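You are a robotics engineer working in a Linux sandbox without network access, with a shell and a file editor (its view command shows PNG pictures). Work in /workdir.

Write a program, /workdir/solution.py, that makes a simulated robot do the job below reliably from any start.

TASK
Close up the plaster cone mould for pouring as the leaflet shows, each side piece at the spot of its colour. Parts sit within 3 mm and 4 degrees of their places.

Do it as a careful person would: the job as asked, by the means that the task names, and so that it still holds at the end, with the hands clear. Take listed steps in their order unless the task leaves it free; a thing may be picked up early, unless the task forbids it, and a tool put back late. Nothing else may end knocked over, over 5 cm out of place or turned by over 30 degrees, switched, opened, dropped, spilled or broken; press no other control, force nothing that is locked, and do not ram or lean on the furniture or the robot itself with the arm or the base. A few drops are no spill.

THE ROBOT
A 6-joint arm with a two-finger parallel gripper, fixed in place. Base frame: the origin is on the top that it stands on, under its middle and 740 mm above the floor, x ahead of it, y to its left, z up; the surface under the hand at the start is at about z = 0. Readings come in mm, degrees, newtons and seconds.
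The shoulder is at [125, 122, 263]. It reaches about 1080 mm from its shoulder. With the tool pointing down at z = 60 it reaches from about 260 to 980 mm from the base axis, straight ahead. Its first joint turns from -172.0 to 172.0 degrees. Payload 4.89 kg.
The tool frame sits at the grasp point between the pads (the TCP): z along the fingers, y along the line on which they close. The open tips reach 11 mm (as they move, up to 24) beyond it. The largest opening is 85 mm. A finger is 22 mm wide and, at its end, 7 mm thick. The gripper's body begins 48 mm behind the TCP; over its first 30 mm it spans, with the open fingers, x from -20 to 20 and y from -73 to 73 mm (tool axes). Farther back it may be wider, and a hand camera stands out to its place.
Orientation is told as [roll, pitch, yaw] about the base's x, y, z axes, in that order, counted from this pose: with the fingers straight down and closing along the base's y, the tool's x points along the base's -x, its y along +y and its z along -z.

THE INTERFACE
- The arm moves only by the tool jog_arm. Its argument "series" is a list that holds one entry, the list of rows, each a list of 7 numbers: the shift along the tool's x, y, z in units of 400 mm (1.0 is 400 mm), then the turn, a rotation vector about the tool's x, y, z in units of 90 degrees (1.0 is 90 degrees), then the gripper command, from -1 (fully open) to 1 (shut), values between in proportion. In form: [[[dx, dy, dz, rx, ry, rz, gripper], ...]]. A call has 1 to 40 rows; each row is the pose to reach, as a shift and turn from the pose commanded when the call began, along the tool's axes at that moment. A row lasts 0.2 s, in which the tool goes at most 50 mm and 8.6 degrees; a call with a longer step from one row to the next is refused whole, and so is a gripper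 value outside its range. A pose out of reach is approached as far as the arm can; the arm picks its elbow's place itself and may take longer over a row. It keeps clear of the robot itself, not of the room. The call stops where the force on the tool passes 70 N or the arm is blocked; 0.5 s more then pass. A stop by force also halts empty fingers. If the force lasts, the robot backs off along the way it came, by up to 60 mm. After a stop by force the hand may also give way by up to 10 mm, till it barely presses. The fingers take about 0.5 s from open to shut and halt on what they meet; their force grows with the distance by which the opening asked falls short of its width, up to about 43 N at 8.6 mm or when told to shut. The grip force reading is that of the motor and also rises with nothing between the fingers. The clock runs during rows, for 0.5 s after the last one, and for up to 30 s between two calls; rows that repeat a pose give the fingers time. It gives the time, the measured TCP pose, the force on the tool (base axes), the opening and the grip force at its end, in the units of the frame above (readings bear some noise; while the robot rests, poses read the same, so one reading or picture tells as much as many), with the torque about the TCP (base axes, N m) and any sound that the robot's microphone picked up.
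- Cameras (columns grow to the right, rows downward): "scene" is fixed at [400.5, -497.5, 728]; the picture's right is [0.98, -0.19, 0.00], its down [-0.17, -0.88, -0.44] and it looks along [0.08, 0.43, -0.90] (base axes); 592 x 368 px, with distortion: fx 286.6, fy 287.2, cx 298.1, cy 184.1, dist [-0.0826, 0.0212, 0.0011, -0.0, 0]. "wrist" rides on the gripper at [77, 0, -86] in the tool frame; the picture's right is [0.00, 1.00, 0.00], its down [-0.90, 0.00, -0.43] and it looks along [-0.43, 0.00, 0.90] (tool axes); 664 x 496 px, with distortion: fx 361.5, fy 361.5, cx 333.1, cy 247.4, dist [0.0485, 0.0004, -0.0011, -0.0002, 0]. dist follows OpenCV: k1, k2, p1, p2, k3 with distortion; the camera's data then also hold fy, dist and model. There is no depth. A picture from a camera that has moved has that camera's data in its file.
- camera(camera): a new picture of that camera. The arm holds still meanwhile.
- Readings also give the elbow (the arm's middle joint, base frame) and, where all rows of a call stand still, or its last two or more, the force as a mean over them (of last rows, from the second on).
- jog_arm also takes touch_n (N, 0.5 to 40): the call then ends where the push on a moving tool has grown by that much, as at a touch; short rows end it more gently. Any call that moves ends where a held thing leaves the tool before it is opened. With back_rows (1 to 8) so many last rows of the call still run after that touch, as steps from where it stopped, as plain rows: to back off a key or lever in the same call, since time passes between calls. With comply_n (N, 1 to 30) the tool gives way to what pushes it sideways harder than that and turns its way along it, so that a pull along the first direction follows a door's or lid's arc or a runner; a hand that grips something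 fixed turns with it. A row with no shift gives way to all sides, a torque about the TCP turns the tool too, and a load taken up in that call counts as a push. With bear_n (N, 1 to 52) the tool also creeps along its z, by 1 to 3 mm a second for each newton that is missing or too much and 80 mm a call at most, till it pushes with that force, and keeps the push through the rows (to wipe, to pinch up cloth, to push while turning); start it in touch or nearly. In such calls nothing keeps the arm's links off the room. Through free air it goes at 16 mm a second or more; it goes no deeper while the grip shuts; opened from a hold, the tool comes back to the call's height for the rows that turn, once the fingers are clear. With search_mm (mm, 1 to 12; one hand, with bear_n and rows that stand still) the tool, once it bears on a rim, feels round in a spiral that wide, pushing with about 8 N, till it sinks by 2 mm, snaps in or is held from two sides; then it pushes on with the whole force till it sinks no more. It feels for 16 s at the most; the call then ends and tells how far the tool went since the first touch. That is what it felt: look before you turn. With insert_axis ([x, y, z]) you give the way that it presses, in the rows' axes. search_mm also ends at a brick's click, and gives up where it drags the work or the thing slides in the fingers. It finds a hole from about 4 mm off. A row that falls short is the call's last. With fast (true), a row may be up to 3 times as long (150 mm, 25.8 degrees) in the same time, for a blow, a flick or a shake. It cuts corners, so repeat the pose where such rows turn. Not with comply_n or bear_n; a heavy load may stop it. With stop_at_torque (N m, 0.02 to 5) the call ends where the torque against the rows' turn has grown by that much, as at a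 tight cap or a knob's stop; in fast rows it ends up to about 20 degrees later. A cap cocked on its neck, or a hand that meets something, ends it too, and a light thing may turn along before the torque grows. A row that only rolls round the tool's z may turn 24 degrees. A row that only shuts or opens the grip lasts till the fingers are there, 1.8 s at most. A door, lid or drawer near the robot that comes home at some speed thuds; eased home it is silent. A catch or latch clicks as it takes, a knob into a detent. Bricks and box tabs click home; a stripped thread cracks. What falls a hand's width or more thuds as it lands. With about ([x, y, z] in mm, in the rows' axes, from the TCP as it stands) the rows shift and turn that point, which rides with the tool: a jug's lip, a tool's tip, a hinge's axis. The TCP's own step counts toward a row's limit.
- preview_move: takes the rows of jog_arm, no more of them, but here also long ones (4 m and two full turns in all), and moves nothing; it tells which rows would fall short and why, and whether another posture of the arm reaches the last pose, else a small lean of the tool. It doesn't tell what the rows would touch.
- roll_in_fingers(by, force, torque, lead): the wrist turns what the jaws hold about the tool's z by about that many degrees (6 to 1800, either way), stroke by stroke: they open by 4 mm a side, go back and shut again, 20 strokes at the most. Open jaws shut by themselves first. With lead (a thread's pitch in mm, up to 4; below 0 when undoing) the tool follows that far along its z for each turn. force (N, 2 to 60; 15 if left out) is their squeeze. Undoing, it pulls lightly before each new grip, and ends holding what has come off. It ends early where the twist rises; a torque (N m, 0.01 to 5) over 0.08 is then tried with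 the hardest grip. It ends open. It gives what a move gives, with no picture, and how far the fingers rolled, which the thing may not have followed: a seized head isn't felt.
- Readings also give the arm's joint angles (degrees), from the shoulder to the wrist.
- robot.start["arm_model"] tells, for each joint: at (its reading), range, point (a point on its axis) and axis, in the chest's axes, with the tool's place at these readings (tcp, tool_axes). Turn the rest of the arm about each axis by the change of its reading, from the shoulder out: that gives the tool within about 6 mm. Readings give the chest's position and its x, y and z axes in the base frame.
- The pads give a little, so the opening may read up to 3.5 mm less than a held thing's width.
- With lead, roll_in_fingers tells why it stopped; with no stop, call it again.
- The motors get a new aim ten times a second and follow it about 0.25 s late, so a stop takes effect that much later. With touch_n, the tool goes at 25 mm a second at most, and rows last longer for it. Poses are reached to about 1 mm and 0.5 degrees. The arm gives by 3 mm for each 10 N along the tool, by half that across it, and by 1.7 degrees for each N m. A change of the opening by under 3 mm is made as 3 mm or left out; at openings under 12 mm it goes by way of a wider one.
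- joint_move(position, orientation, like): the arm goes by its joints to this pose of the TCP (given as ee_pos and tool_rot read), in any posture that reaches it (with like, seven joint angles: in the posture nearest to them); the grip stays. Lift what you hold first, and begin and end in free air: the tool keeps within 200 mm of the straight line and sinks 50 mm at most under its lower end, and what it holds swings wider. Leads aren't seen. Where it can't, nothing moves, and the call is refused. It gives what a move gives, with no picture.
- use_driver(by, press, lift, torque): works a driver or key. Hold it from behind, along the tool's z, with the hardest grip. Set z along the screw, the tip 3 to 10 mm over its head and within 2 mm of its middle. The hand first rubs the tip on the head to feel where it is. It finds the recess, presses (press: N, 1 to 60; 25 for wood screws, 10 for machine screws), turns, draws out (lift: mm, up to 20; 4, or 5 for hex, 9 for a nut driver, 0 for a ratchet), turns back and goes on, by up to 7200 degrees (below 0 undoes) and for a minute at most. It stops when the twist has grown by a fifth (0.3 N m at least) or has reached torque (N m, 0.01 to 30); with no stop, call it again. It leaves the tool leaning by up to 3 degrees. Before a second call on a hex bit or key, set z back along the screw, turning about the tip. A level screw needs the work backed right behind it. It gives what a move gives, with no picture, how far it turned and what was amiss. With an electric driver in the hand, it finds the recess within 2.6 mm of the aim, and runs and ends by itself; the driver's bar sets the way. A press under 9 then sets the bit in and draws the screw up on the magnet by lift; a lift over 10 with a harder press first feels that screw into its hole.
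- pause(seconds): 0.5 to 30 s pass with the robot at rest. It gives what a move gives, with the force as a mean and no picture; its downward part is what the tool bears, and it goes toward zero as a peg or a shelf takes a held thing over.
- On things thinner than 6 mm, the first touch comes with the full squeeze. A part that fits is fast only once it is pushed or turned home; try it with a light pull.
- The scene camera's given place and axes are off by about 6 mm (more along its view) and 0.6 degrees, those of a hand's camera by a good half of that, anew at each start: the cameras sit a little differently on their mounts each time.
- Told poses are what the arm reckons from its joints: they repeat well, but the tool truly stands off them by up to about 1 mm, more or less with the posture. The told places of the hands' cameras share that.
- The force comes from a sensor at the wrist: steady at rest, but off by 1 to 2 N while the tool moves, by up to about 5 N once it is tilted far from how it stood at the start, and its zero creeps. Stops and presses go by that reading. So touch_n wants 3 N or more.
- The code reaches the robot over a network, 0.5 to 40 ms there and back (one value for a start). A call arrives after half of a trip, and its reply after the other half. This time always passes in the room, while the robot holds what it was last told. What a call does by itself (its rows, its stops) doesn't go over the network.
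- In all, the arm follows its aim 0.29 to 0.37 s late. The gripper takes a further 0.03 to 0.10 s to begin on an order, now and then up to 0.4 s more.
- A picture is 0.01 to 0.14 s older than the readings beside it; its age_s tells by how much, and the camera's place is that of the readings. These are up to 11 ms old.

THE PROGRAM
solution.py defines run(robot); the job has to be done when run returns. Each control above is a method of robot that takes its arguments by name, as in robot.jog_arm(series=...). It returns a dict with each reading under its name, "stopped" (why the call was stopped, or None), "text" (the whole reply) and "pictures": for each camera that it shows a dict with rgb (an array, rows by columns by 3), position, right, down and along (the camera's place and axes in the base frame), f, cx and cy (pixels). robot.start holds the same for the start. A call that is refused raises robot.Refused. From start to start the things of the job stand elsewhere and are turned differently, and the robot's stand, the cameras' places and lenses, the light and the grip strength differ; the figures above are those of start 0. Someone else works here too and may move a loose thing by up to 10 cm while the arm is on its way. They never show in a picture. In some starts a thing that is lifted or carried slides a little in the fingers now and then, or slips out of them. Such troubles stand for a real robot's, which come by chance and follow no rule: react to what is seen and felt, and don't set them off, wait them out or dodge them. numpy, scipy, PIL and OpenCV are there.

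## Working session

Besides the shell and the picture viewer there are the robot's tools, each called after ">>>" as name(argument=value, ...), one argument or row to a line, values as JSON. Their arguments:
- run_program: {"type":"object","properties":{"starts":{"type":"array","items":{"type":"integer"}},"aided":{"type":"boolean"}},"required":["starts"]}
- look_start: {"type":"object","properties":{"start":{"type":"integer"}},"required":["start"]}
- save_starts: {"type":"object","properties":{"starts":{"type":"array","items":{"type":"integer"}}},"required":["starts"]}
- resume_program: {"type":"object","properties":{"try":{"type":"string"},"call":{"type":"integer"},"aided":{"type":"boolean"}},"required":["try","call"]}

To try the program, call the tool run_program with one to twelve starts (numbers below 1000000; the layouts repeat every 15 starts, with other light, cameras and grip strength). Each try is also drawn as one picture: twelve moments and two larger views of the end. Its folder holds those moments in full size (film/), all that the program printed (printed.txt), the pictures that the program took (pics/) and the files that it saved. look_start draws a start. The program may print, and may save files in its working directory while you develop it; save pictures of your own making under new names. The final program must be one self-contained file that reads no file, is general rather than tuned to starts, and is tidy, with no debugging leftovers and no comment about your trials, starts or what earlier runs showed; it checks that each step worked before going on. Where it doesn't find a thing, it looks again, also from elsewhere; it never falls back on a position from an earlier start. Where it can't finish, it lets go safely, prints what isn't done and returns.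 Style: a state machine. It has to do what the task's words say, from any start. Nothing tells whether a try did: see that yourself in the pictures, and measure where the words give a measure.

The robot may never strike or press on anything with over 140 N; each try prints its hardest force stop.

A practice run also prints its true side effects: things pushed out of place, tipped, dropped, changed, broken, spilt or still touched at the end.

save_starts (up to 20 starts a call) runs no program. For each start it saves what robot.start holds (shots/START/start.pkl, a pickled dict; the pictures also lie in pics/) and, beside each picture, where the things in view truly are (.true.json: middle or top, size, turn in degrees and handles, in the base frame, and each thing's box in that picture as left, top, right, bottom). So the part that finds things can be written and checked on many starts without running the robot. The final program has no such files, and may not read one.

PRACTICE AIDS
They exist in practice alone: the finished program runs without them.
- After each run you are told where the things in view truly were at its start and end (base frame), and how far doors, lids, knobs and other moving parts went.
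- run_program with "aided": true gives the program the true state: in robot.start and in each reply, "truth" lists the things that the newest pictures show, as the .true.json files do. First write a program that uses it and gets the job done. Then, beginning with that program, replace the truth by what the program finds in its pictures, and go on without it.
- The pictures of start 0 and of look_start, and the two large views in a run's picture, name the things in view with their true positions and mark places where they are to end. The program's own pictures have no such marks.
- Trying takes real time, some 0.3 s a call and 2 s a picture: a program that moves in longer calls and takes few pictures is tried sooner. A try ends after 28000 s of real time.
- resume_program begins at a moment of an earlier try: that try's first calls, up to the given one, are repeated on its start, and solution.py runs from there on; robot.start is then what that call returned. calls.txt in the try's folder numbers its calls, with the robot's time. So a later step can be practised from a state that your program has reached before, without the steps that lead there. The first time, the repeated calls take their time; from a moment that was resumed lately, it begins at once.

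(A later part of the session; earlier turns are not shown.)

View /workdir/dev/img/m_scene0.png

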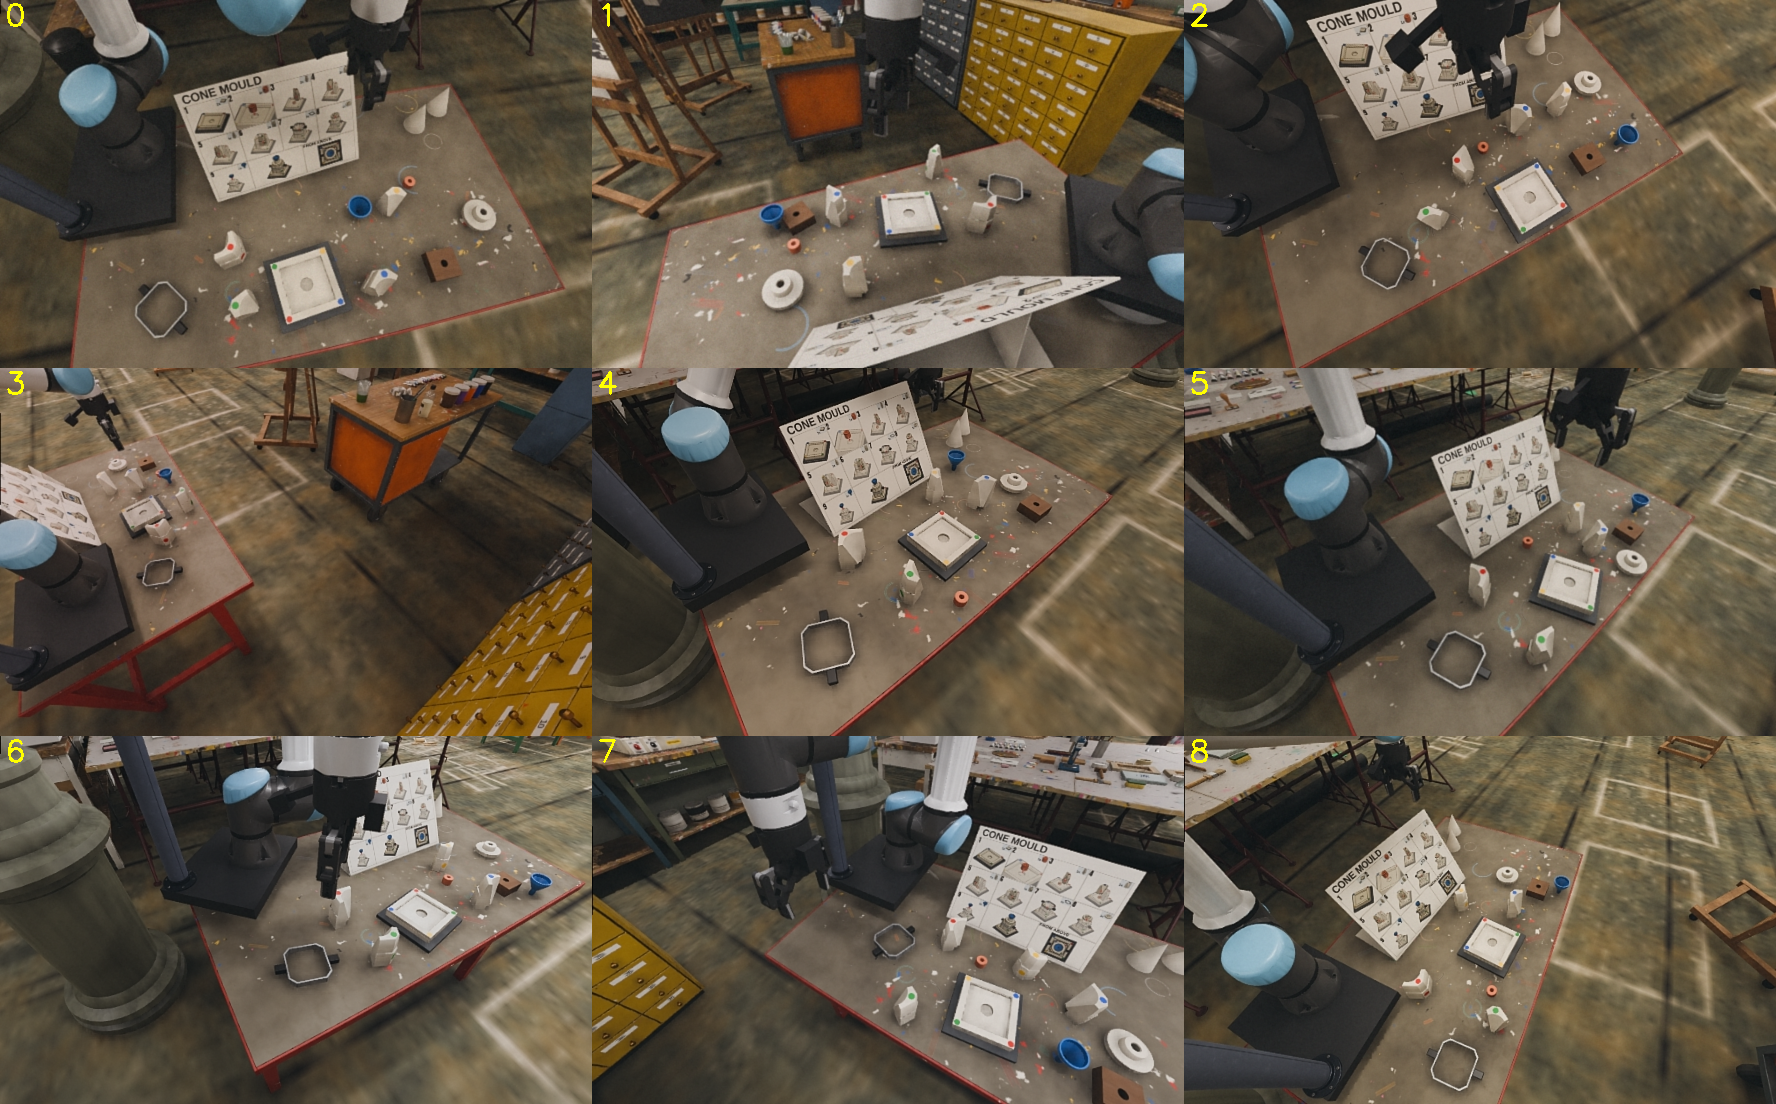

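View /workdir/dev/img/m_scene1.png

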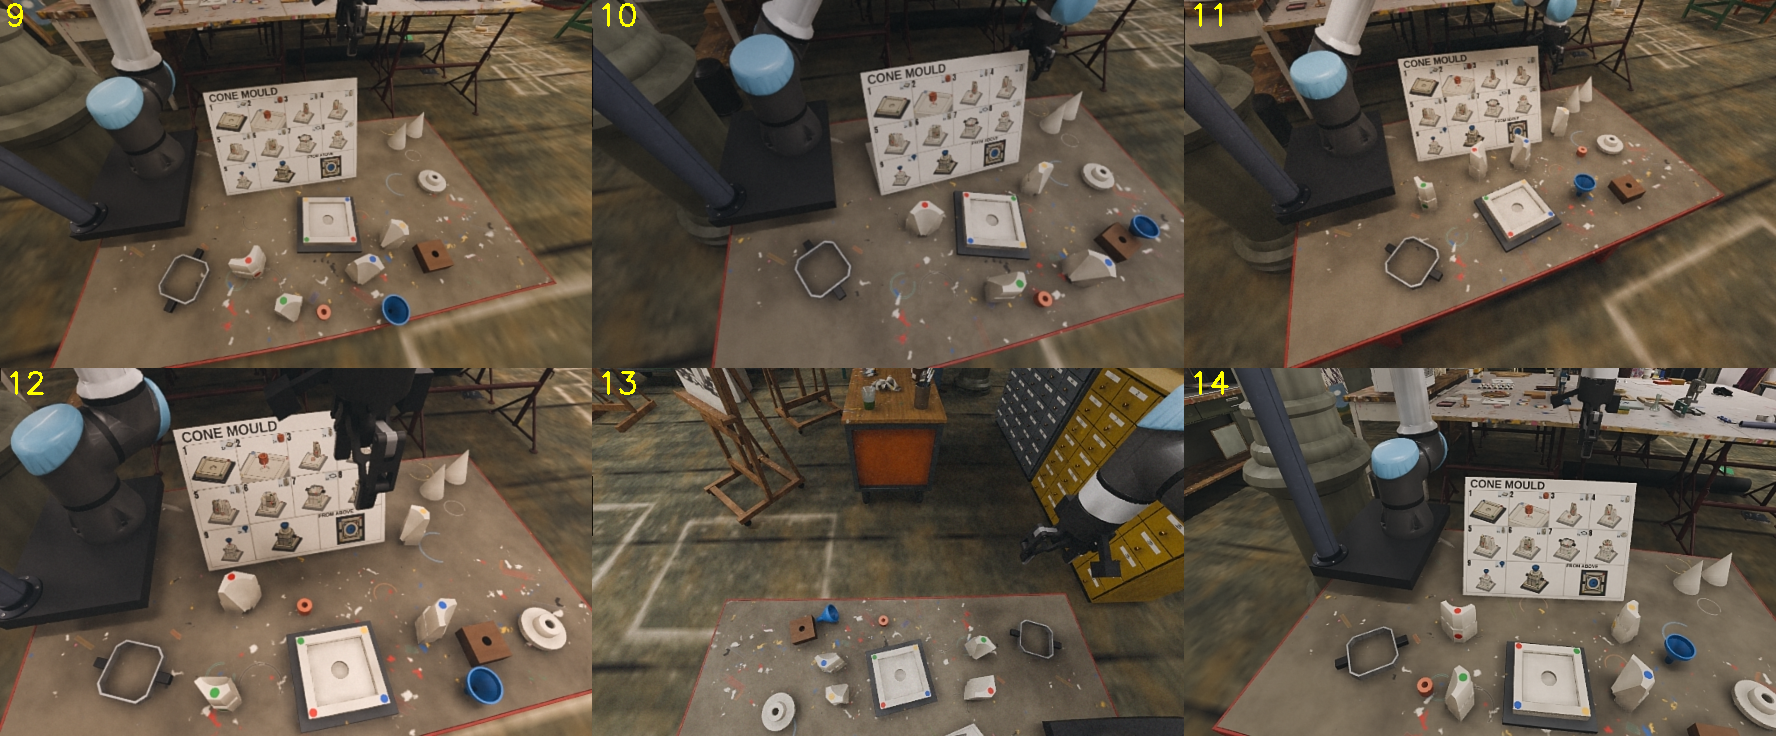

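```bash
cd /workdir; cat > dev/base.py <<'E'
import math, pickle, time
import numpy as np, cv2
from scipy.spatial.transform import Rotation as Rot
R0=np.diag([-1.,1,-1])
CAM_P=np.array([77.,0,-86]); 
def rz(a): 
    a=math.radians(a); return np.array([[math.cos(a),-math.sin(a),0],[math.sin(a),math.cos(a),0],[0,0,1]])
def rpy2R(r): return Rot.from_euler('xyz',r,degrees=True).as_matrix()@R0
def R2rpy(R): return Rot.from_matrix(R@R0.T).as_euler('xyz',degrees=True)
CAM_R=np.array([[0,1,0],[-0.9029,0,-0.4298],[-0.4298,0,0.9029]]).T  # columns right, down, along in tool
class Arm:
    def __init__(s,robot):
        s.r=robot; s.last=robot.start; s.g=-1.; s.sync(); s.shots=[]
    def sync(s):
        s.p=np.array(s.last['ee_pos'],float); s.R=rpy2R(s.last['tool_rot'])
    def go(s,p,R=None,g=None,step=40,turn=8,hold=0,**kw):
        p=np.array(p,float); R=s.R if R is None else R
        if g is not None: s.g=g
        while True:
            d=s.R.T@(p-s.p); rv=Rot.from_matrix(s.R.T@R).as_rotvec(degrees=True)
            n=max(1,math.ceil(max(np.linalg.norm(d)/step,np.linalg.norm(rv)/turn)))
            m=min(n,40-hold)
            rows=[[*(d*k/n/400),*(rv*k/n/90),s.g] for k in range(1,m+1)]
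            rows+= [rows[-1]]*hold
            s.last=s.r.jog_arm(series=[[[float(v) for v in r] for r in rows]],**kw)
            if s.last['stopped']:
                print('STOP',s.last['text']); s.sync(); return False
            s.p=s.p+s.R@d*m/n; s.R=s.R@Rot.from_rotvec(rv*m/n,degrees=True).as_matrix()
            if m==n: return True
    def campose(s,target,dist,az,el,roll=0):
        # camera looks at target, along azimuth az, el degrees below level; picture down = towards the floor / camera
        a,e=math.radians(az),math.radians(el)
        al=np.array([math.cos(a)*math.cos(e),math.sin(a)*math.cos(e),-math.sin(e)])
        right=np.array([-math.sin(a),math.cos(a),0]); down=np.cross(al,right)
        C=np.array([right,down,al]).T@rz(roll)
        R=C@CAM_R.T; u,_,v=np.linalg.svd(R); R=u@v
        return np.array(target)-al*dist-R@CAM_P,R
    def shot(s,tag=None,cam='wrist'):
        r=s.r.camera(camera=cam); s.last=r
        s.shots.append(dict(tag=tag,pic=r['pictures'][cam],ee=r['ee_pos'],rot=r['tool_rot'],truth=r.get('truth'),w=r['grip_width']))
        return r['pictures'][cam]
    def save(s,name='shots.pkl'):
        pickle.dump(s.shots,open(name,'wb'))
E
cat > dev/ex1.py <<'E'
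def run(robot):
    a=Arm(robot)
    print(robot.start.get('truth'))
    L=rz(8); c=np.array([437,-30,133.])
    a.go([500,-330,360]); print(a.last['text']); print(a.last.keys(), a.last['pictures'].keys())
    def pt(u,v): return c+L@np.array([u,-96+134*v,-133+265*v])
    p,R=a.campose(pt(0,.5),330,98,35); a.go(p,R,hold=2); print(p,R2rpy(R),a.last['text']); a.shot('all')
    for v in (.75,.48,.2):
        for u in (-120,0,120):
            p,R=a.campose(pt(u,v),175,98,45 if v>.3 else 55); a.go(p,R,hold=2); print(p,R2rpy(R),a.last['ee_pos']); a.shot('part')
    a.save()
E
cat dev/base.py dev/ex1.py > solution.py
```

```text
(no output)
```

>>> run_program(
  starts=[0],
  aided=true,
)

```text
start 0: the program crashed; ended at 6 s after 3 calls; force stops 0; side effects: none; picture: runs/003_start0/film.png
truly, at the start (base frame, mm): mould foot middle [436.0, -413.0, 18.0], turned -173.0 degrees; mould tip insert middle [771.0, -205.0, 12.0], turned -60.0 degrees; red spotted mould piece middle [269.0, -304.0, 48.0], turned -79.0 degrees; blue spotted mould piece middle [596.0, -445.0, 48.0], turned -45.0 degrees; yellow spotted mould piece middle [690.0, -259.0, 48.0], turned -152.0 degrees; green spotted mould piece middle [290.0, -435.0, 48.0], turned -153.0 degrees; mould hoop middle [91.0, -403.0, 9.0], turned -49.0 degrees; mould cover middle [926.0, -334.0, 18.0], turned -109.0 degrees; pouring funnel middle [602.0, -262.0, 31.0], turned 98.0 degrees; leaflet middle [437.0, -30.0, 133.0], turned 8.0 degrees; plaster cone cast middle [870.0, -10.0, 49.0], turned 0.0 degrees
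truly, at the end (base frame, mm): mould foot middle [436.0, -413.0, 18.0], turned -173.0 degrees; mould tip insert middle [771.0, -205.0, 12.0], turned -60.0 degrees; red spotted mould piece middle [269.0, -304.0, 48.0], turned -79.0 degrees; blue spotted mould piece middle [596.0, -445.0, 48.0], turned -45.0 degrees; yellow spotted mould piece middle [690.0, -259.0, 48.0], turned -152.0 degrees; green spotted mould piece middle [290.0, -435.0, 48.0], turned -153.0 degrees; mould hoop middle [91.0, -403.0, 9.0], turned -49.0 degrees; mould cover middle [926.0, -334.0, 18.0], turned -109.0 degrees; pouring funnel middle [602.0, -262.0, 31.0], turned 98.0 degrees; leaflet middle [437.0, -30.0, 133.0], turned 8.0 degrees
, {'name': 'mould cover', 'centre': [926.0, -334.0, 18.0], 'size': [88.0, 88.0, 36.0], 'yaw': -109.0, 'tilt': 0, 'foot_top_z': [0.0, 36.0]}, {'name': 'pouring funnel', 'centre': [602.0, -262.0, 31.0], 'size': [58.0, 55.0, 62.0], 'yaw': 98.0, 'tilt': 0, 'foot_top_z': [0.0, 62.0]}, {'name': 'leaflet', 'centre': [437.0, -30.0, 133.0], 'size': [420.0, 193.0, 265.0], 'yaw': 8.0, 'tilt': 0, 'foot_top_z': [0.0, 265.0]}, {'name': 'plaster cone cast', 'centre': [870.0, -10.0, 49.0], 'size': [67.0, 67.0, 97.0], 'yaw': 0.0, 'tilt': 0, 'foot_top_z': [0.0, 97.0]}]
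t: 1.9
ee_pos: [499.8, -330.5, 360.1]
tool_rot: [0.2, -0.1, 0.0]
wrist_force: [0.5, 1.0, -0.7]
torque: [-0.13, 0.08, 0.0]
grip_width: 85.1
grip_force: 0.0
joint angles: [-51.1, 6.8, 0.0, 95.4, 102.1, 89.8, -51.1]
elbow: [97.1, -34.9, 684.8]
joints allow a turn about the tool's z of: [220.0, -120.0]
chest position: [-0.0, -0.0, 263.1]
chest axes: [[1.0, -0.0001, 0.0], [0.0001, 1.0, 0.0], [0.0, 0.0, 1.0]]
dict_keys(['stopped', 'text', 't', 'ee_pos', 'tool_rot', 'wrist_force', 'torque', 'grip_width', 'grip_force', 'joint angles', 'elbow', "joints allow a turn about the tool's z of", 'chest position', 'chest axes', 'truth', 'pictures']) dict_keys([])
[ 463.43254625 -218.07733928  284.93127287] [-1.27222187e-14 -2.95445378e+01  9.80000000e+01] t: 5.5
ee_pos: [463.4, -218.3, 284.7]
tool_rot: [0.2, -29.5, 97.8]
wrist_force: [0.5, 0.4, -0.5]
mean force: [0.74, 0.76, -0.41]
torque: [-0.05, 0.07, 0.03]
grip_width: 85.1
grip_force: 0.1
joint angles: [-53.1, 9.0, 0.0, 102.3, 85.0, 76.3, -154.1]
elbow: [106.0, -49.1, 683.1]
joints allow a turn about the tool's z of: [330.0, -20.0]
chest position: [-0.0, -0.0, 263.1]
chest axes: [[1.0, 0.0, 0.0], [0.0, 1.0, 0.0], [0.0, 0.0, 1.0]]
Traceback (most recent call last):
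  File "solution.py", line 50, in run
    p,R=a.campose(pt(0,.5),330,98,35); a.go(p,R,hold=2); print(p,R2rpy(R),a.last['text']); a.shot('all')
                                                                                           ~~~~~~^^^^^^^
  File "solution.py", line 40, in shot
    s.shots.append(dict(tag=tag,pic=r['pictures'][cam],ee=r['ee_pos'],rot=r['tool_rot'],truth=r.get('truth'),w=r['grip_width']))
                                                          ~^^^^^^^^^^
KeyError: 'ee_pos'
```

```bash
cd /workdir; python3 - <<'E'
s=open('dev/base.py').read()
s=s.replace("r=s.r.camera(camera=cam); s.last=r","r=s.r.camera(camera=cam)").replace("ee=r['ee_pos'],rot=r['tool_rot'],truth=r.get('truth'),w=r['grip_width']","ee=s.last['ee_pos'],rot=s.last['tool_rot'],truth=r.get('truth'),w=s.last['grip_width']")
open('dev/base.py','w').write(s)
s=open('dev/ex1.py').read()
s=s.replace("    print(robot.start.get('truth'))\n","").replace("; print(a.last['text']); print(a.last.keys(), a.last['pictures'].keys())","").replace("a.last['text']","a.last['joint angles']")
open('dev/ex1.py','w').write(s)
E
cat dev/base.py dev/ex1.py > solution.py
```

```text
(no output)
```

>>> run_program(
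  starts=[0],
  aided=true,
)

```text
start 0: the program ran to its end; ended at 23 s after 21 calls; force stops 0; side effects: none; picture: runs/004_start0/film.png
truly, at the start (base frame, mm): mould foot middle [436.0, -413.0, 18.0], turned -173.0 degrees; mould tip insert middle [771.0, -205.0, 12.0], turned -60.0 degrees; red spotted mould piece middle [269.0, -304.0, 48.0], turned -79.0 degrees; blue spotted mould piece middle [596.0, -445.0, 48.0], turned -45.0 degrees; yellow spotted mould piece middle [690.0, -259.0, 48.0], turned -152.0 degrees; green spotted mould piece middle [290.0, -435.0, 48.0], turned -153.0 degrees; mould hoop middle [91.0, -403.0, 9.0], turned -49.0 degrees; mould cover middle [926.0, -334.0, 18.0], turned -109.0 degrees; pouring funnel middle [602.0, -262.0, 31.0], turned 98.0 degrees; leaflet middle [437.0, -30.0, 133.0], turned 8.0 degrees; plaster cone cast middle [870.0, -10.0, 49.0], turned 0.0 degrees
truly, at the end (base frame, mm): mould foot middle [436.0, -413.0, 18.0], turned -173.0 degrees; mould tip insert middle [771.0, -205.0, 12.0], turned -60.0 degrees; red spotted mould piece middle [269.0, -304.0, 48.0], turned -79.0 degrees; blue spotted mould piece middle [596.0, -445.0, 48.0], turned -45.0 degrees; yellow spotted mould piece middle [690.0, -259.0, 48.0], turned -152.0 degrees; green spotted mould piece middle [290.0, -435.0, 48.0], turned -153.0 degrees; mould hoop middle [91.0, -403.0, 9.0], turned -49.0 degrees; mould cover middle [926.0, -334.0, 18.0], turned -109.0 degrees; pouring funnel middle [602.0, -262.0, 31.0], turned 98.0 degrees; leaflet middle [437.0, -30.0, 133.0], turned 8.0 degrees; plaster cone cast middle [870.0, -10.0, 49.0], turned 0.0 degrees; drilled block middle [770.0,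 -435.0, 16.0], turned 0.0 degrees; plaster cone cast middle [970.0, 40.0, 49.0], turned 0.0 degrees
[ 463.43254625 -218.07733928  284.93127287] [-1.27222187e-14 -2.95445378e+01  9.80000000e+01] [-53.1, 9.0, 0.0, 102.3, 85.0, 76.3, -154.1]
[320.66040757 -64.43637065 267.20839983] [-6.36110936e-15 -1.95445378e+01  9.80000000e+01] [320.7, -64.4, 266.4]
[439.49257582 -47.73559854 267.20839983] [-6.36110936e-15 -1.95445378e+01  9.80000000e+01] [439.7, -47.3, 267.1]
[558.32474407 -31.03482642 267.20839983] [-6.36110936e-15 -1.95445378e+01  9.80000000e+01] [558.6, -30.7, 266.4]
[ 325.69569037 -100.26426938  195.65839983] [-6.36110936e-15 -1.95445378e+01  9.80000000e+01] [326.1, -100.4, 195.2]
[444.52785861 -83.56349726 195.65839983] [-6.36110936e-15 -1.95445378e+01  9.80000000e+01] [444.6, -83.2, 195.8]
[563.36002686 -66.86272515 195.65839983] [-6.36110936e-15 -1.95445378e+01  9.80000000e+01] [563.9, -66.8, 195.3]
[ 329.21563792 -125.30999761  124.30980059] [ 6.36110936e-15 -9.54453779e+00  9.80000000e+01] [328.9, -125.1, 124.0]
[ 448.04780617 -108.60922549  124.30980059] [ 6.36110936e-15 -9.54453779e+00  9.80000000e+01] [448.5, -108.6, 124.2]
[566.87997442 -91.90845338 124.30980059] [ 6.36110936e-15 -9.54453779e+00  9.80000000e+01] [566.6, -91.2, 124.4]
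```

```bash
cd /workdir; ls -R runs/004_start0 | head -60; cat runs/004_start0/calls.txt | head -5 | cut -c1-300; python3 - <<'E'
import pickle,cv2,numpy as np
S=pickle.load(open('/workdir/runs/004_start0/shots.pkl','rb'))
ims=[s['pic']['rgb'][::-1,::-1,::-1] for s in S]
cv2.imwrite('/workdir/dev/img/leaf_all.png',cv2.resize(ims[0],None,fx=2,fy=2,interpolation=cv2.INTER_CUBIC))
cv2.imwrite('/workdir/dev/img/leaf.png',np.vstack([np.hstack(ims[1+3*k:4+3*k]) for k in range(3)]))
E
```

```text
runs/004_start0:
calls.txt
film
film.png
pics
printed.txt
shots.pkl
solution.py

runs/004_start0/film:
00_0s.png
01_0s.png
02_6s.png
03_6s.png
04_11s.png
05_11s.png
06_17s.png
07_17s.png
08_23s.png
09_23s.png
10_23s.png
11_23s.png

runs/004_start0/pics:
000_scene.json
000_scene.png
000_wrist.json
000_wrist.png
004_wrist.json
004_wrist.png
006_wrist.json
006_wrist.png
008_wrist.json
008_wrist.png
011_wrist.json
011_wrist.png
013_wrist.json
013_wrist.png
015_wrist.json
015_wrist.png
018_wrist.json
018_wrist.png
020_wrist.json
020_wrist.png
022_wrist.json
022_wrist.png
025_wrist.json
025_wrist.png
1 1.9 s jog_arm
2 5.5 s jog_arm
3 5.5 s camera
4 7.8 s jog_arm
5 7.8 s camera
```

View /workdir/dev/img/leaf.png

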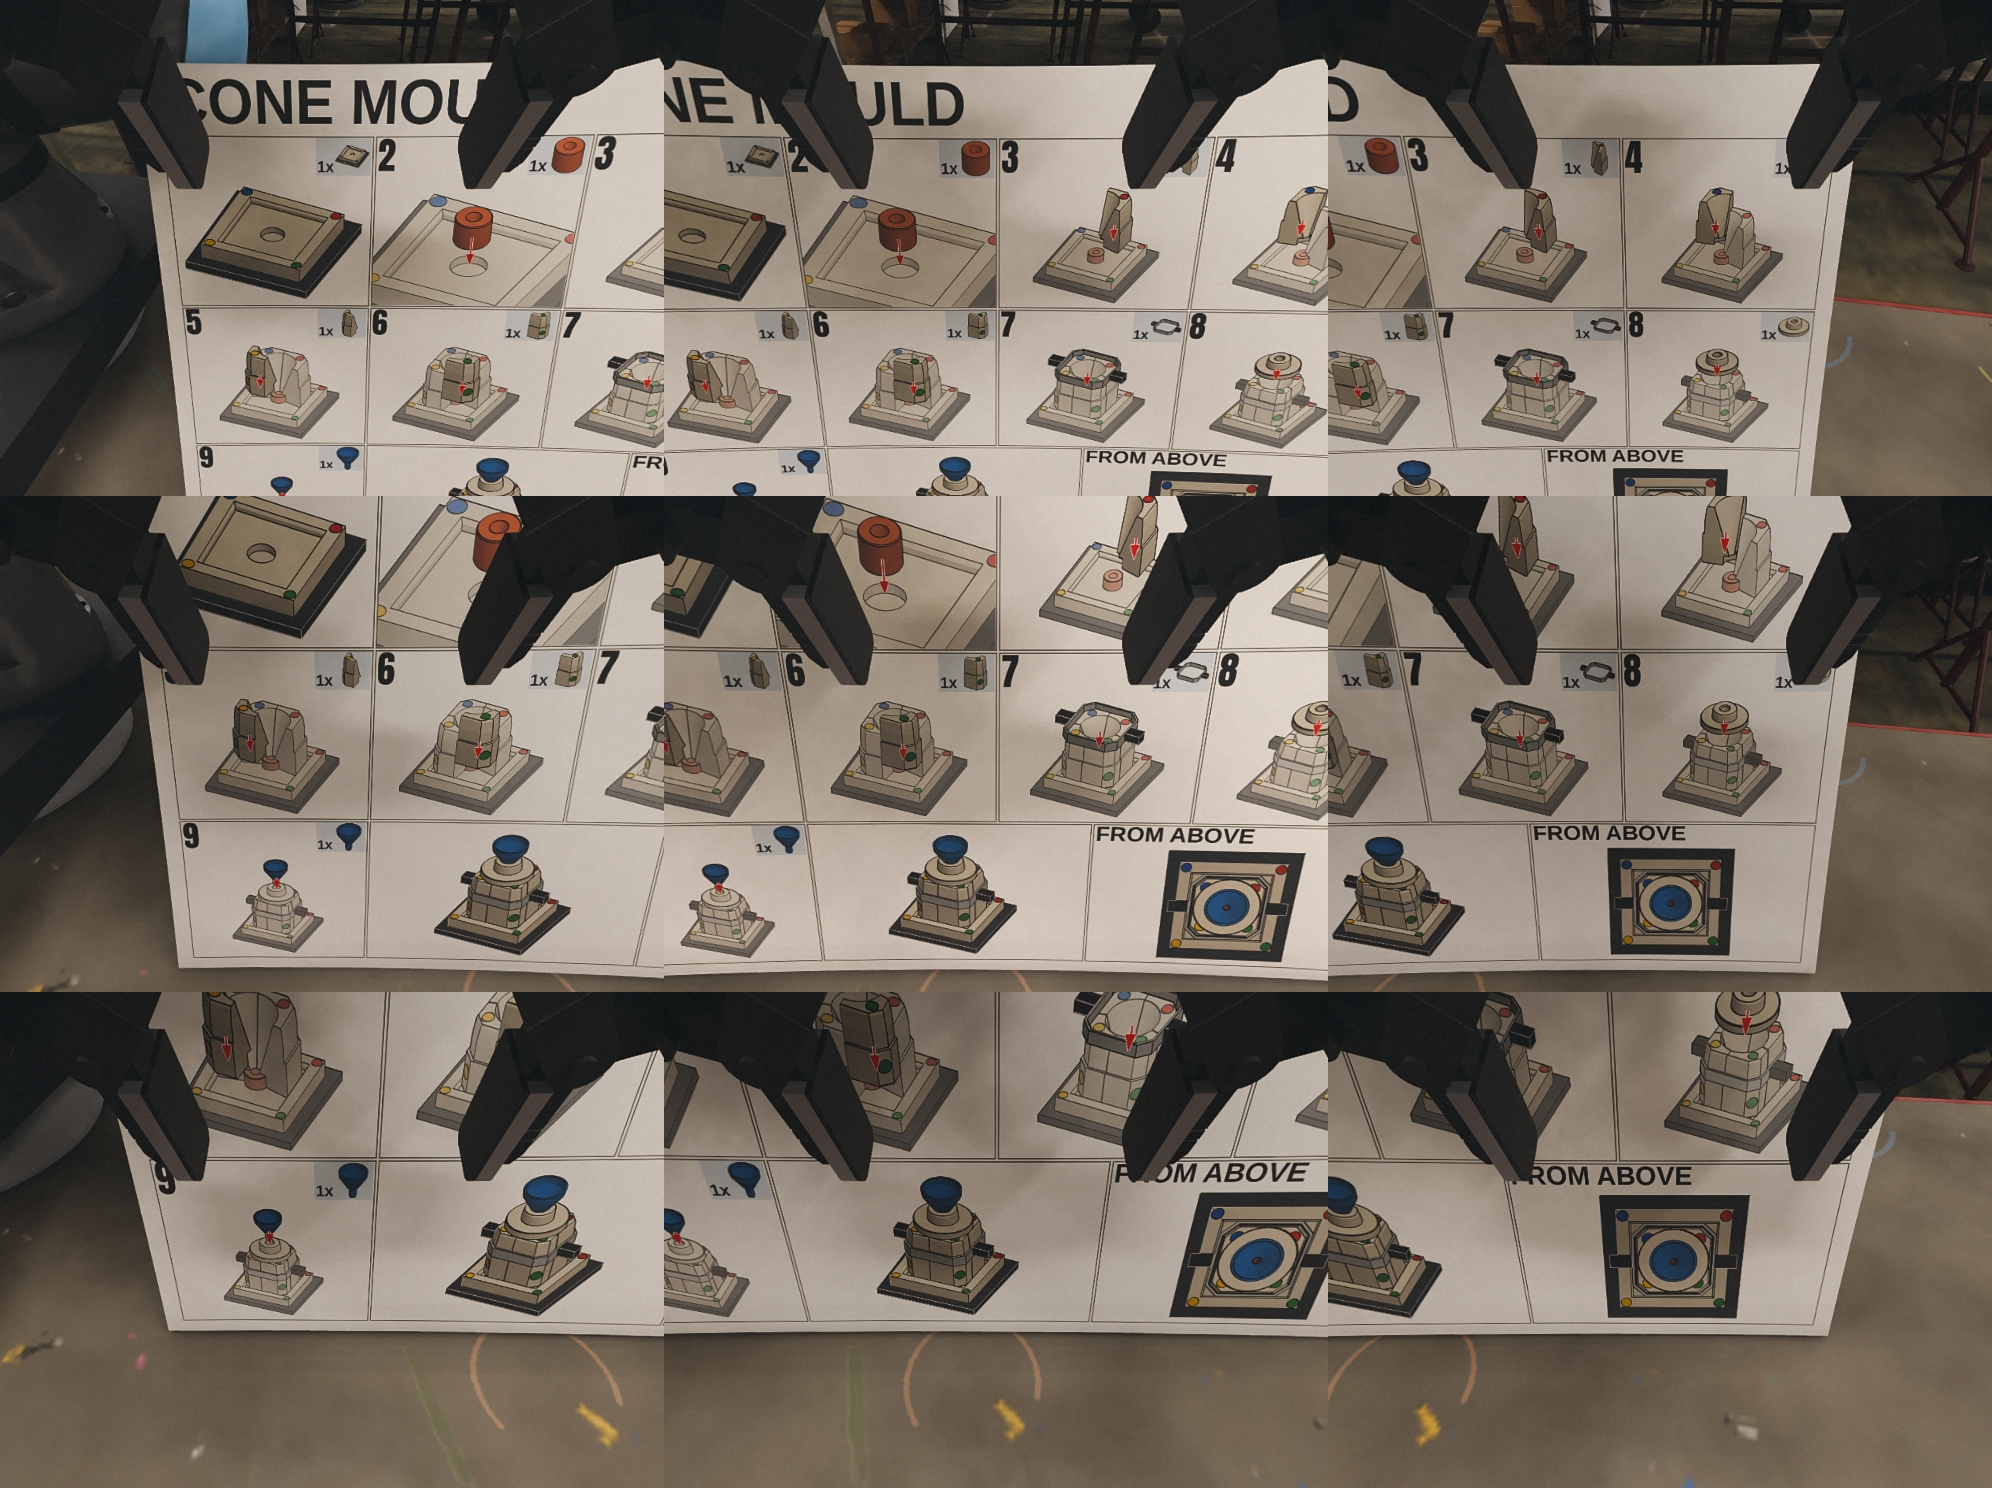

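```bash
cd /workdir; python3 - <<'E'
import pickle,cv2,numpy as np
S=pickle.load(open('/workdir/runs/004_start0/shots.pkl','rb'))
big=cv2.imread('dev/img/leaf.png')
cs=[(1095,545),(1725,548),(258,760),(468,760),(1088,760),(1725,760),(945,1250),(1675,1255)]
t=[cv2.resize(big[y-80:y+80,x-80:x+80],None,fx=3,fy=3,interpolation=cv2.INTER_CUBIC) for x,y in cs]
o=np.vstack([np.hstack(t[:4]),np.hstack(t[4:])])
o=(255*(o/255.)**0.7).astype(np.uint8)
cv2.imwrite('dev/img/z.png',o)
E
```

```text
(no output)
```

View /workdir/dev/img/z.png

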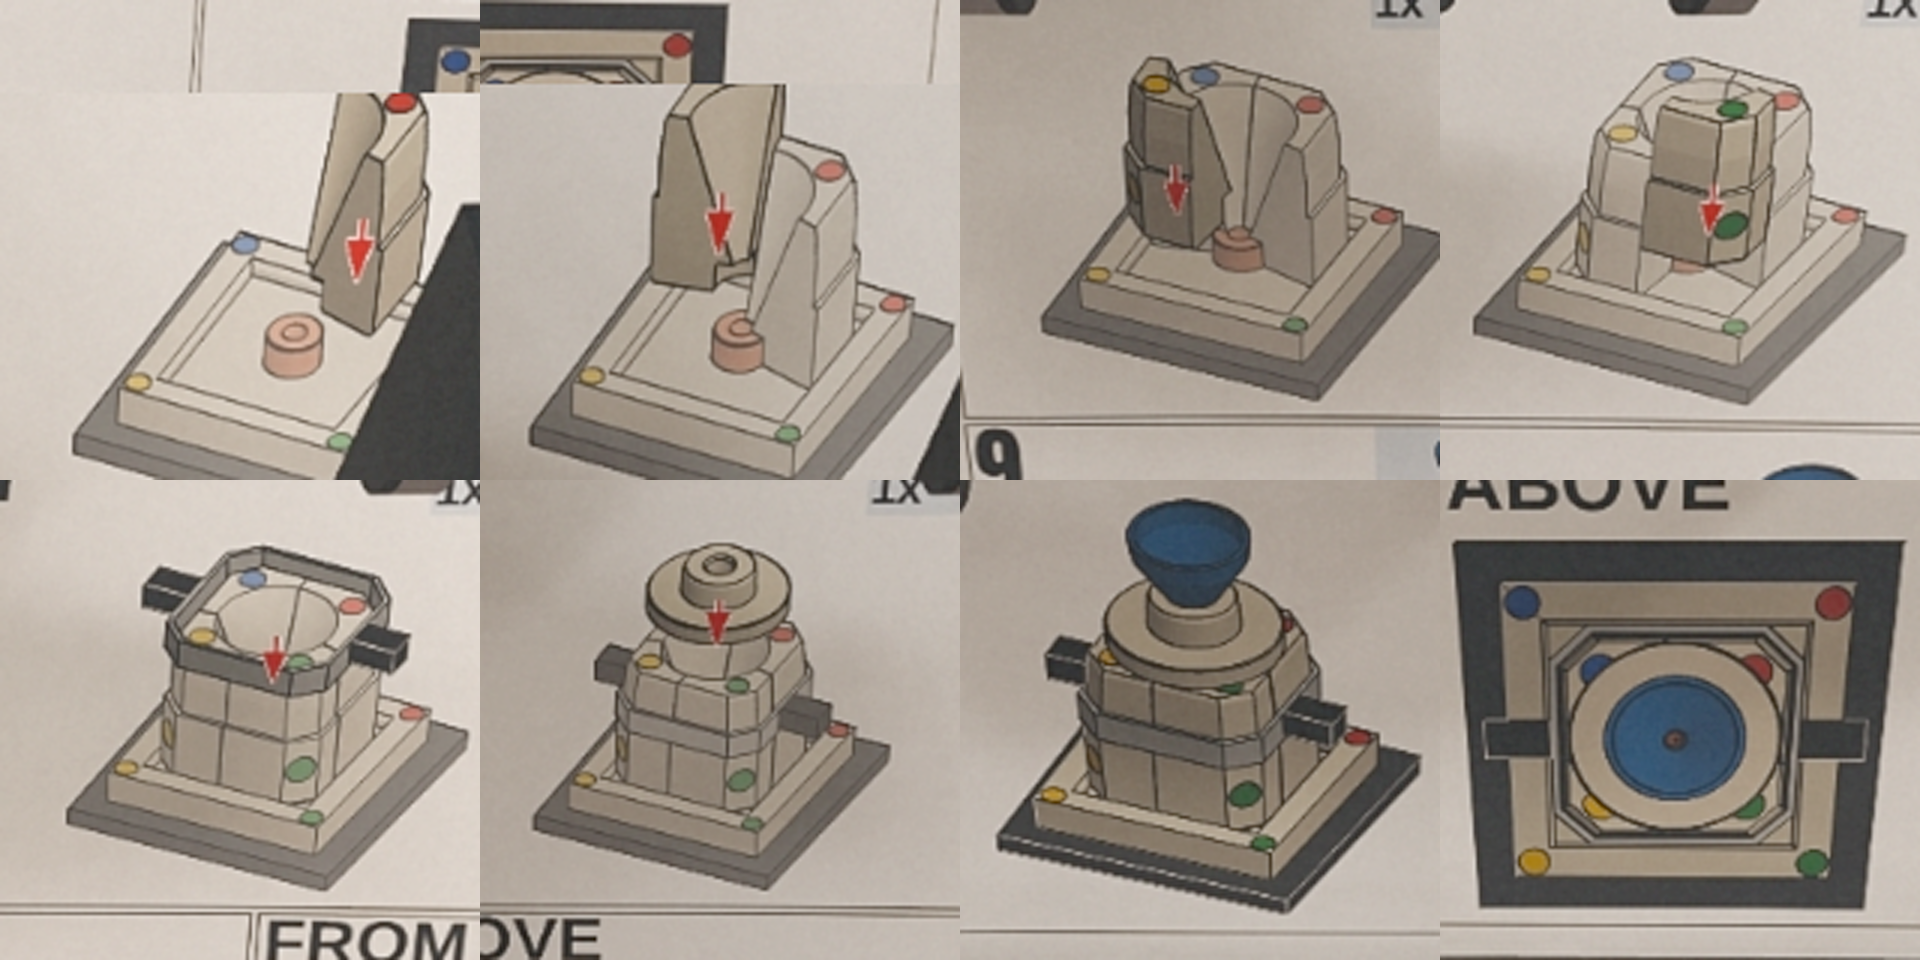

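```bash
cd /workdir; cat > dev/ex2.py <<'E'
def run(robot):
    a=Arm(robot)
    T={t['name']:t for t in robot.start['truth']}
    a.go([500,-330,360])
    def yaw_to(y):
        y0=R2rpy(a.R)[2]
    cur=[0.]
    def view(tag,c,dist,az,el):
        j1=math.degrees(math.atan2(c[1],c[0]))-13
        p,R=a.campose(c,dist,az,el)
        while abs(az-cur[0])>90:
            cur[0]+=80*np.sign(az-cur[0]); a.go([a.p[0],a.p[1],max(a.p[2],220)],rz(cur[0])@R0)
        cur[0]=az
        a.go(p,R,hold=2); e=np.array(a.last['ee_pos'])-p
        if np.abs(e).max()>3: print('short',tag,az,el,e,a.last['joint angles']); a.sync()
        a.shot(tag)
    for name,z,dist in (('mould foot',25,230),('blue spotted mould piece',55,185),('yellow spotted mould piece',55,185),('green spotted mould piece',55,185),('red spotted mould piece',55,185),('mould hoop',10,190),('pouring funnel',40,190),('mould tip insert',12,200),('mould cover',18,170)):
        c=np.array(T[name]['centre'][:2]+[z]); j1=math.degrees(math.atan2(c[1],c[0]))-13
        a.go([a.p[0],a.p[1],260],rz(cur[0])@R0); a.go([c[0]-30,c[1],260])
        piece='spotted' in name
        offs=list(range(-150,151,50)) if piece else [-135,-45,45,135]
        if name=='mould cover': offs=[-60,0,60]
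        if abs(cur[0]-j1-offs[0])>abs(cur[0]-j1-offs[-1]): offs=offs[::-1]
        for o in offs:
            az=j1+o
            near=c[1]>-320 and 200<c[0]<760 and math.sin(math.radians(az))<-0.3
            view(name,c,dist,az,64.5 if near else (38 if piece else 50))
        for o in offs[::-1][::2]:
            view(name,c+[0,0,40 if piece else 0],dist-25 if piece else dist,j1+o*.8,88 if name!='mould cover' else 70)
    a.save()
E
cat dev/base.py dev/ex2.py > solution.py
```

```text
(no output)
```

>>> run_program(
  starts=[0],
  aided=true,
)

```text
start 0: the program ran to its end; ended at 244 s after 174 calls; force stops 0; side effects: cone mould leaflet is still touched; picture: runs/005_start0/film.png
truly, at the start (base frame, mm): mould foot middle [436.0, -413.0, 18.0], turned -173.0 degrees; mould tip insert middle [771.0, -205.0, 12.0], turned -60.0 degrees; red spotted mould piece middle [269.0, -304.0, 48.0], turned -79.0 degrees; blue spotted mould piece middle [596.0, -445.0, 48.0], turned -45.0 degrees; yellow spotted mould piece middle [690.0, -259.0, 48.0], turned -152.0 degrees; green spotted mould piece middle [290.0, -435.0, 48.0], turned -153.0 degrees; mould hoop middle [91.0, -403.0, 9.0], turned -49.0 degrees; mould cover middle [926.0, -334.0, 18.0], turned -109.0 degrees; pouring funnel middle [602.0, -262.0, 31.0], turned 98.0 degrees; leaflet middle [437.0, -30.0, 133.0], turned 8.0 degrees; plaster cone cast middle [870.0, -10.0, 49.0], turned 0.0 degrees
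truly, at the end (base frame, mm): mould foot middle [436.0, -413.0, 18.0], turned -173.0 degrees; red spotted mould piece middle [269.0, -304.0, 48.0], turned -79.0 degrees; blue spotted mould piece middle [596.0, -445.0, 48.0], turned -45.0 degrees; yellow spotted mould piece middle [690.0, -259.0, 48.0], turned -152.0 degrees; green spotted mould piece middle [290.0, -435.0, 48.0], turned -153.0 degrees; mould hoop middle [91.0, -403.0, 9.0], turned -49.0 degrees; mould cover middle [926.0, -334.0, 18.0], turned -109.0 degrees; pouring funnel middle [602.0, -262.0, 31.0], turned 98.0 degrees; drilled block middle [770.0, -435.0, 16.0], turned 0.0 degrees; plaster cone cast middle [870.0, -10.0, 49.0], turned 0.0 degrees; plaster cone cast middle [970.0, 40.0, 49.0], turned 0.0 degrees
ld cover -92.83392499949602 50 [-6.74986146  6.07193552 -1.7208239 ] [-25.0, 73.2, 0.0, 28.4, 106.9, 103.4, 67.3]
STOP t: 241.7
ee_pos: [928.5, -335.4, 85.5]
tool_rot: [0.3, -3.8, 20.4]
wrist_force: [1.1, 0.4, -0.5]
torque: [-0.08, 0.15, 0.01]
grip_width: 85.1
grip_force: 0.1
joint angles: [-30.2, 79.9, 0.0, 12.1, 94.2, 86.9, -50.6]
elbow: [425.0, -205.0, 336.9]
out of reach, approached as far as the arm can: row 3 (row 3: joint 3 at its end (1 is at the shoulder); short by 9.0 mm and 8.0 degrees)
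joints allow a turn about the tool's z of: [220.0, -120.0]
the upper arm leant on something, up to 24 N
chest position: [-0.0, -0.0, 263.1]
chest axes: [[1.0, 0.0, 0.0], [0.0, 1.0, 0.0], [0.0, 0.0, 1.0]]
stops so far: 1
stopped in row 4: the arm was blocked (upper arm on something outside); the commanded pose is now the measured one
short mould cover 15.16607500050398 70 [-7.47177336 -4.10293172  0.68325078] [-30.2, 79.9, 0.0, 12.1, 94.2, 86.9, -50.6]
STOP t: 243.0
ee_pos: [930.0, -337.4, 114.7]
tool_rot: [0.5, -3.7, 6.2]
wrist_force: [0.8, 0.6, 0.0]
torque: [-0.1, 0.12, 0.01]
grip_width: 85.1
grip_force: 0.1
joint angles: [-30.1, 80.1, 0.0, 7.7, 90.5, 87.4, -36.3]
elbow: [426.1, -203.8, 336.0]
joints allow a turn about the tool's z of: [210.0, -130.0]
the upper arm leant on something, up to 62 N
chest position: [-0.0, -0.0, 263.1]
chest axes: [[1.0, 0.0001, 0.0], [-0.0001, 1.0, 0.0], [0.0, 0.0, 1.0]]
hardest press of base, trunk or arm so far: 60 N
stops so far: 2
stopped in row 4: the arm was blocked (upper arm on something outside); the commanded pose is now the measured one
STOP t: 244.1
ee_pos: [929.3, -338.7, 117.9]
tool_rot: [1.0, -3.5, -2.2]
wrist_force: [1.4, 0.0, -1.2]
torque: [-0.03, 0.18, -0.02]
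grip_width: 85.1
grip_force: 0.1
joint angles: [-30.2, 81.0, 0.0, 5.3, 88.9, 87.5, -28.0]
elbow: [426.1, -205.1, 329.0]
out of reach, approached as far as the arm can: row 3 (row 3: joint 3 at its end (1 is at the shoulder); short by 3.0 mm and 8.0 degrees)
joints allow a turn about the tool's z of: [200.0, -140.0]
the upper arm leant on something, up to 74 N
chest position: [-0.1, -0.0, 263.1]
chest axes: [[1.0, 0.0, 0.0003], [0.0, 1.0, 0.0], [-0.0003, 0.0, 1.0]]
hardest press of base, trunk or arm so far: 73 N
stops so far: 3
stopped in row 3: the arm was blocked (upper arm on something outside); the commanded pose is now the measured one
short mould cover -80.83392499949602 70 [ 1.65420937  5.49968024 33.08325078] [-30.2, 81.0, 0.0, 5.3, 88.9, 87.5, -28.0]
```

```bash
cd /workdir; cut -c1-200 runs/005_start0/printed.txt | grep -E "short|STOP" | head -20; cat > dev/crop.py <<'E'
import pickle,cv2,numpy as np,sys
def montage(S,out,half=150,cols=6,scale=1.,gamma=.75,idx=None):
    t=[]
    for k,s in enumerate(S):
        im=s['pic']['rgb'][::-1,::-1,::-1]
        c=im[248-half:248+half,332-half:332+half].copy()
        c=cv2.resize(c,None,fx=scale,fy=scale,interpolation=cv2.INTER_CUBIC)
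        c=(255*(c/255.)**gamma).astype(np.uint8)
        cv2.putText(c,str(idx[k] if idx else k),(5,20),0,.6,(0,255,255),2); t.append(c)
    while len(t)%cols: t.append(t[0]*0)
    cv2.imwrite(out,np.vstack([np.hstack(t[i:i+cols]) for i in range(0,len(t),cols)]))
if __name__=='__main__':
    S=pickle.load(open('/workdir/runs/005_start0/shots.pkl','rb'))
    for n in ('red','blue','yellow','green'):
        idx=[i for i,s in enumerate(S) if s['tag'].startswith(n)]
        montage([S[i] for i in idx],f'/workdir/dev/img/p_{n}.png',half=125,cols=4,scale=1.8,idx=idx)
E
python3 dev/crop.py
```

```text
short mould hoop 44.72435568542237 50 [28.57293343 16.19604018  1.35828724] [-107.6, 14.9, 0.0, 130.9, 132.9, 83.4, -153.3]
short mould hoop -45.27564431457763 50 [ 20.69604018 -15.47293343   1.15828724] [-111.6, 12.9, 0.0, 135.3, 138.3, 79.4, -133.8]
short mould hoop -135.27564431457762 50 [-15.87293343 -15.19604018   0.95828724] [-111.6, 12.9, 0.0, 135.3, 138.3, 79.4, -133.8]
short mould hoop -225.27564431457762 50 [-6.19604018 11.77293343  0.65828724] [-103.3, 17.0, 0.0, 127.2, 129.5, 89.4, -175.5]
short mould hoop -198.27564431457762 88 [ 41.47355514 -16.23725297   1.95832087] [-103.2, 17.0, 0.0, 127.2, 129.5, 89.4, -175.3]
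short mould hoop -54.27564431457763 88 [-2.58548701 16.77277507  0.85832087] [-102.9, 17.0, 0.0, 127.5, 130.4, 89.4, -175.5]
short mould cover -92.83392499949602 50 [-6.74986146  6.07193552 -1.7208239 ] [-25.0, 73.2, 0.0, 28.4, 106.9, 103.4, 67.3]
STOP t: 241.7
out of reach, approached as far as the arm can: row 3 (row 3: joint 3 at its end (1 is at the shoulder); short by 9.0 mm and 8.0 degrees)
short mould cover 15.16607500050398 70 [-7.47177336 -4.10293172  0.68325078] [-30.2, 79.9, 0.0, 12.1, 94.2, 86.9, -50.6]
STOP t: 243.0
STOP t: 244.1
out of reach, approached as far as the arm can: row 3 (row 3: joint 3 at its end (1 is at the shoulder); short by 3.0 mm and 8.0 degrees)
short mould cover -80.83392499949602 70 [ 1.65420937  5.49968024 33.08325078] [-30.2, 81.0, 0.0, 5.3, 88.9, 87.5, -28.0]
```

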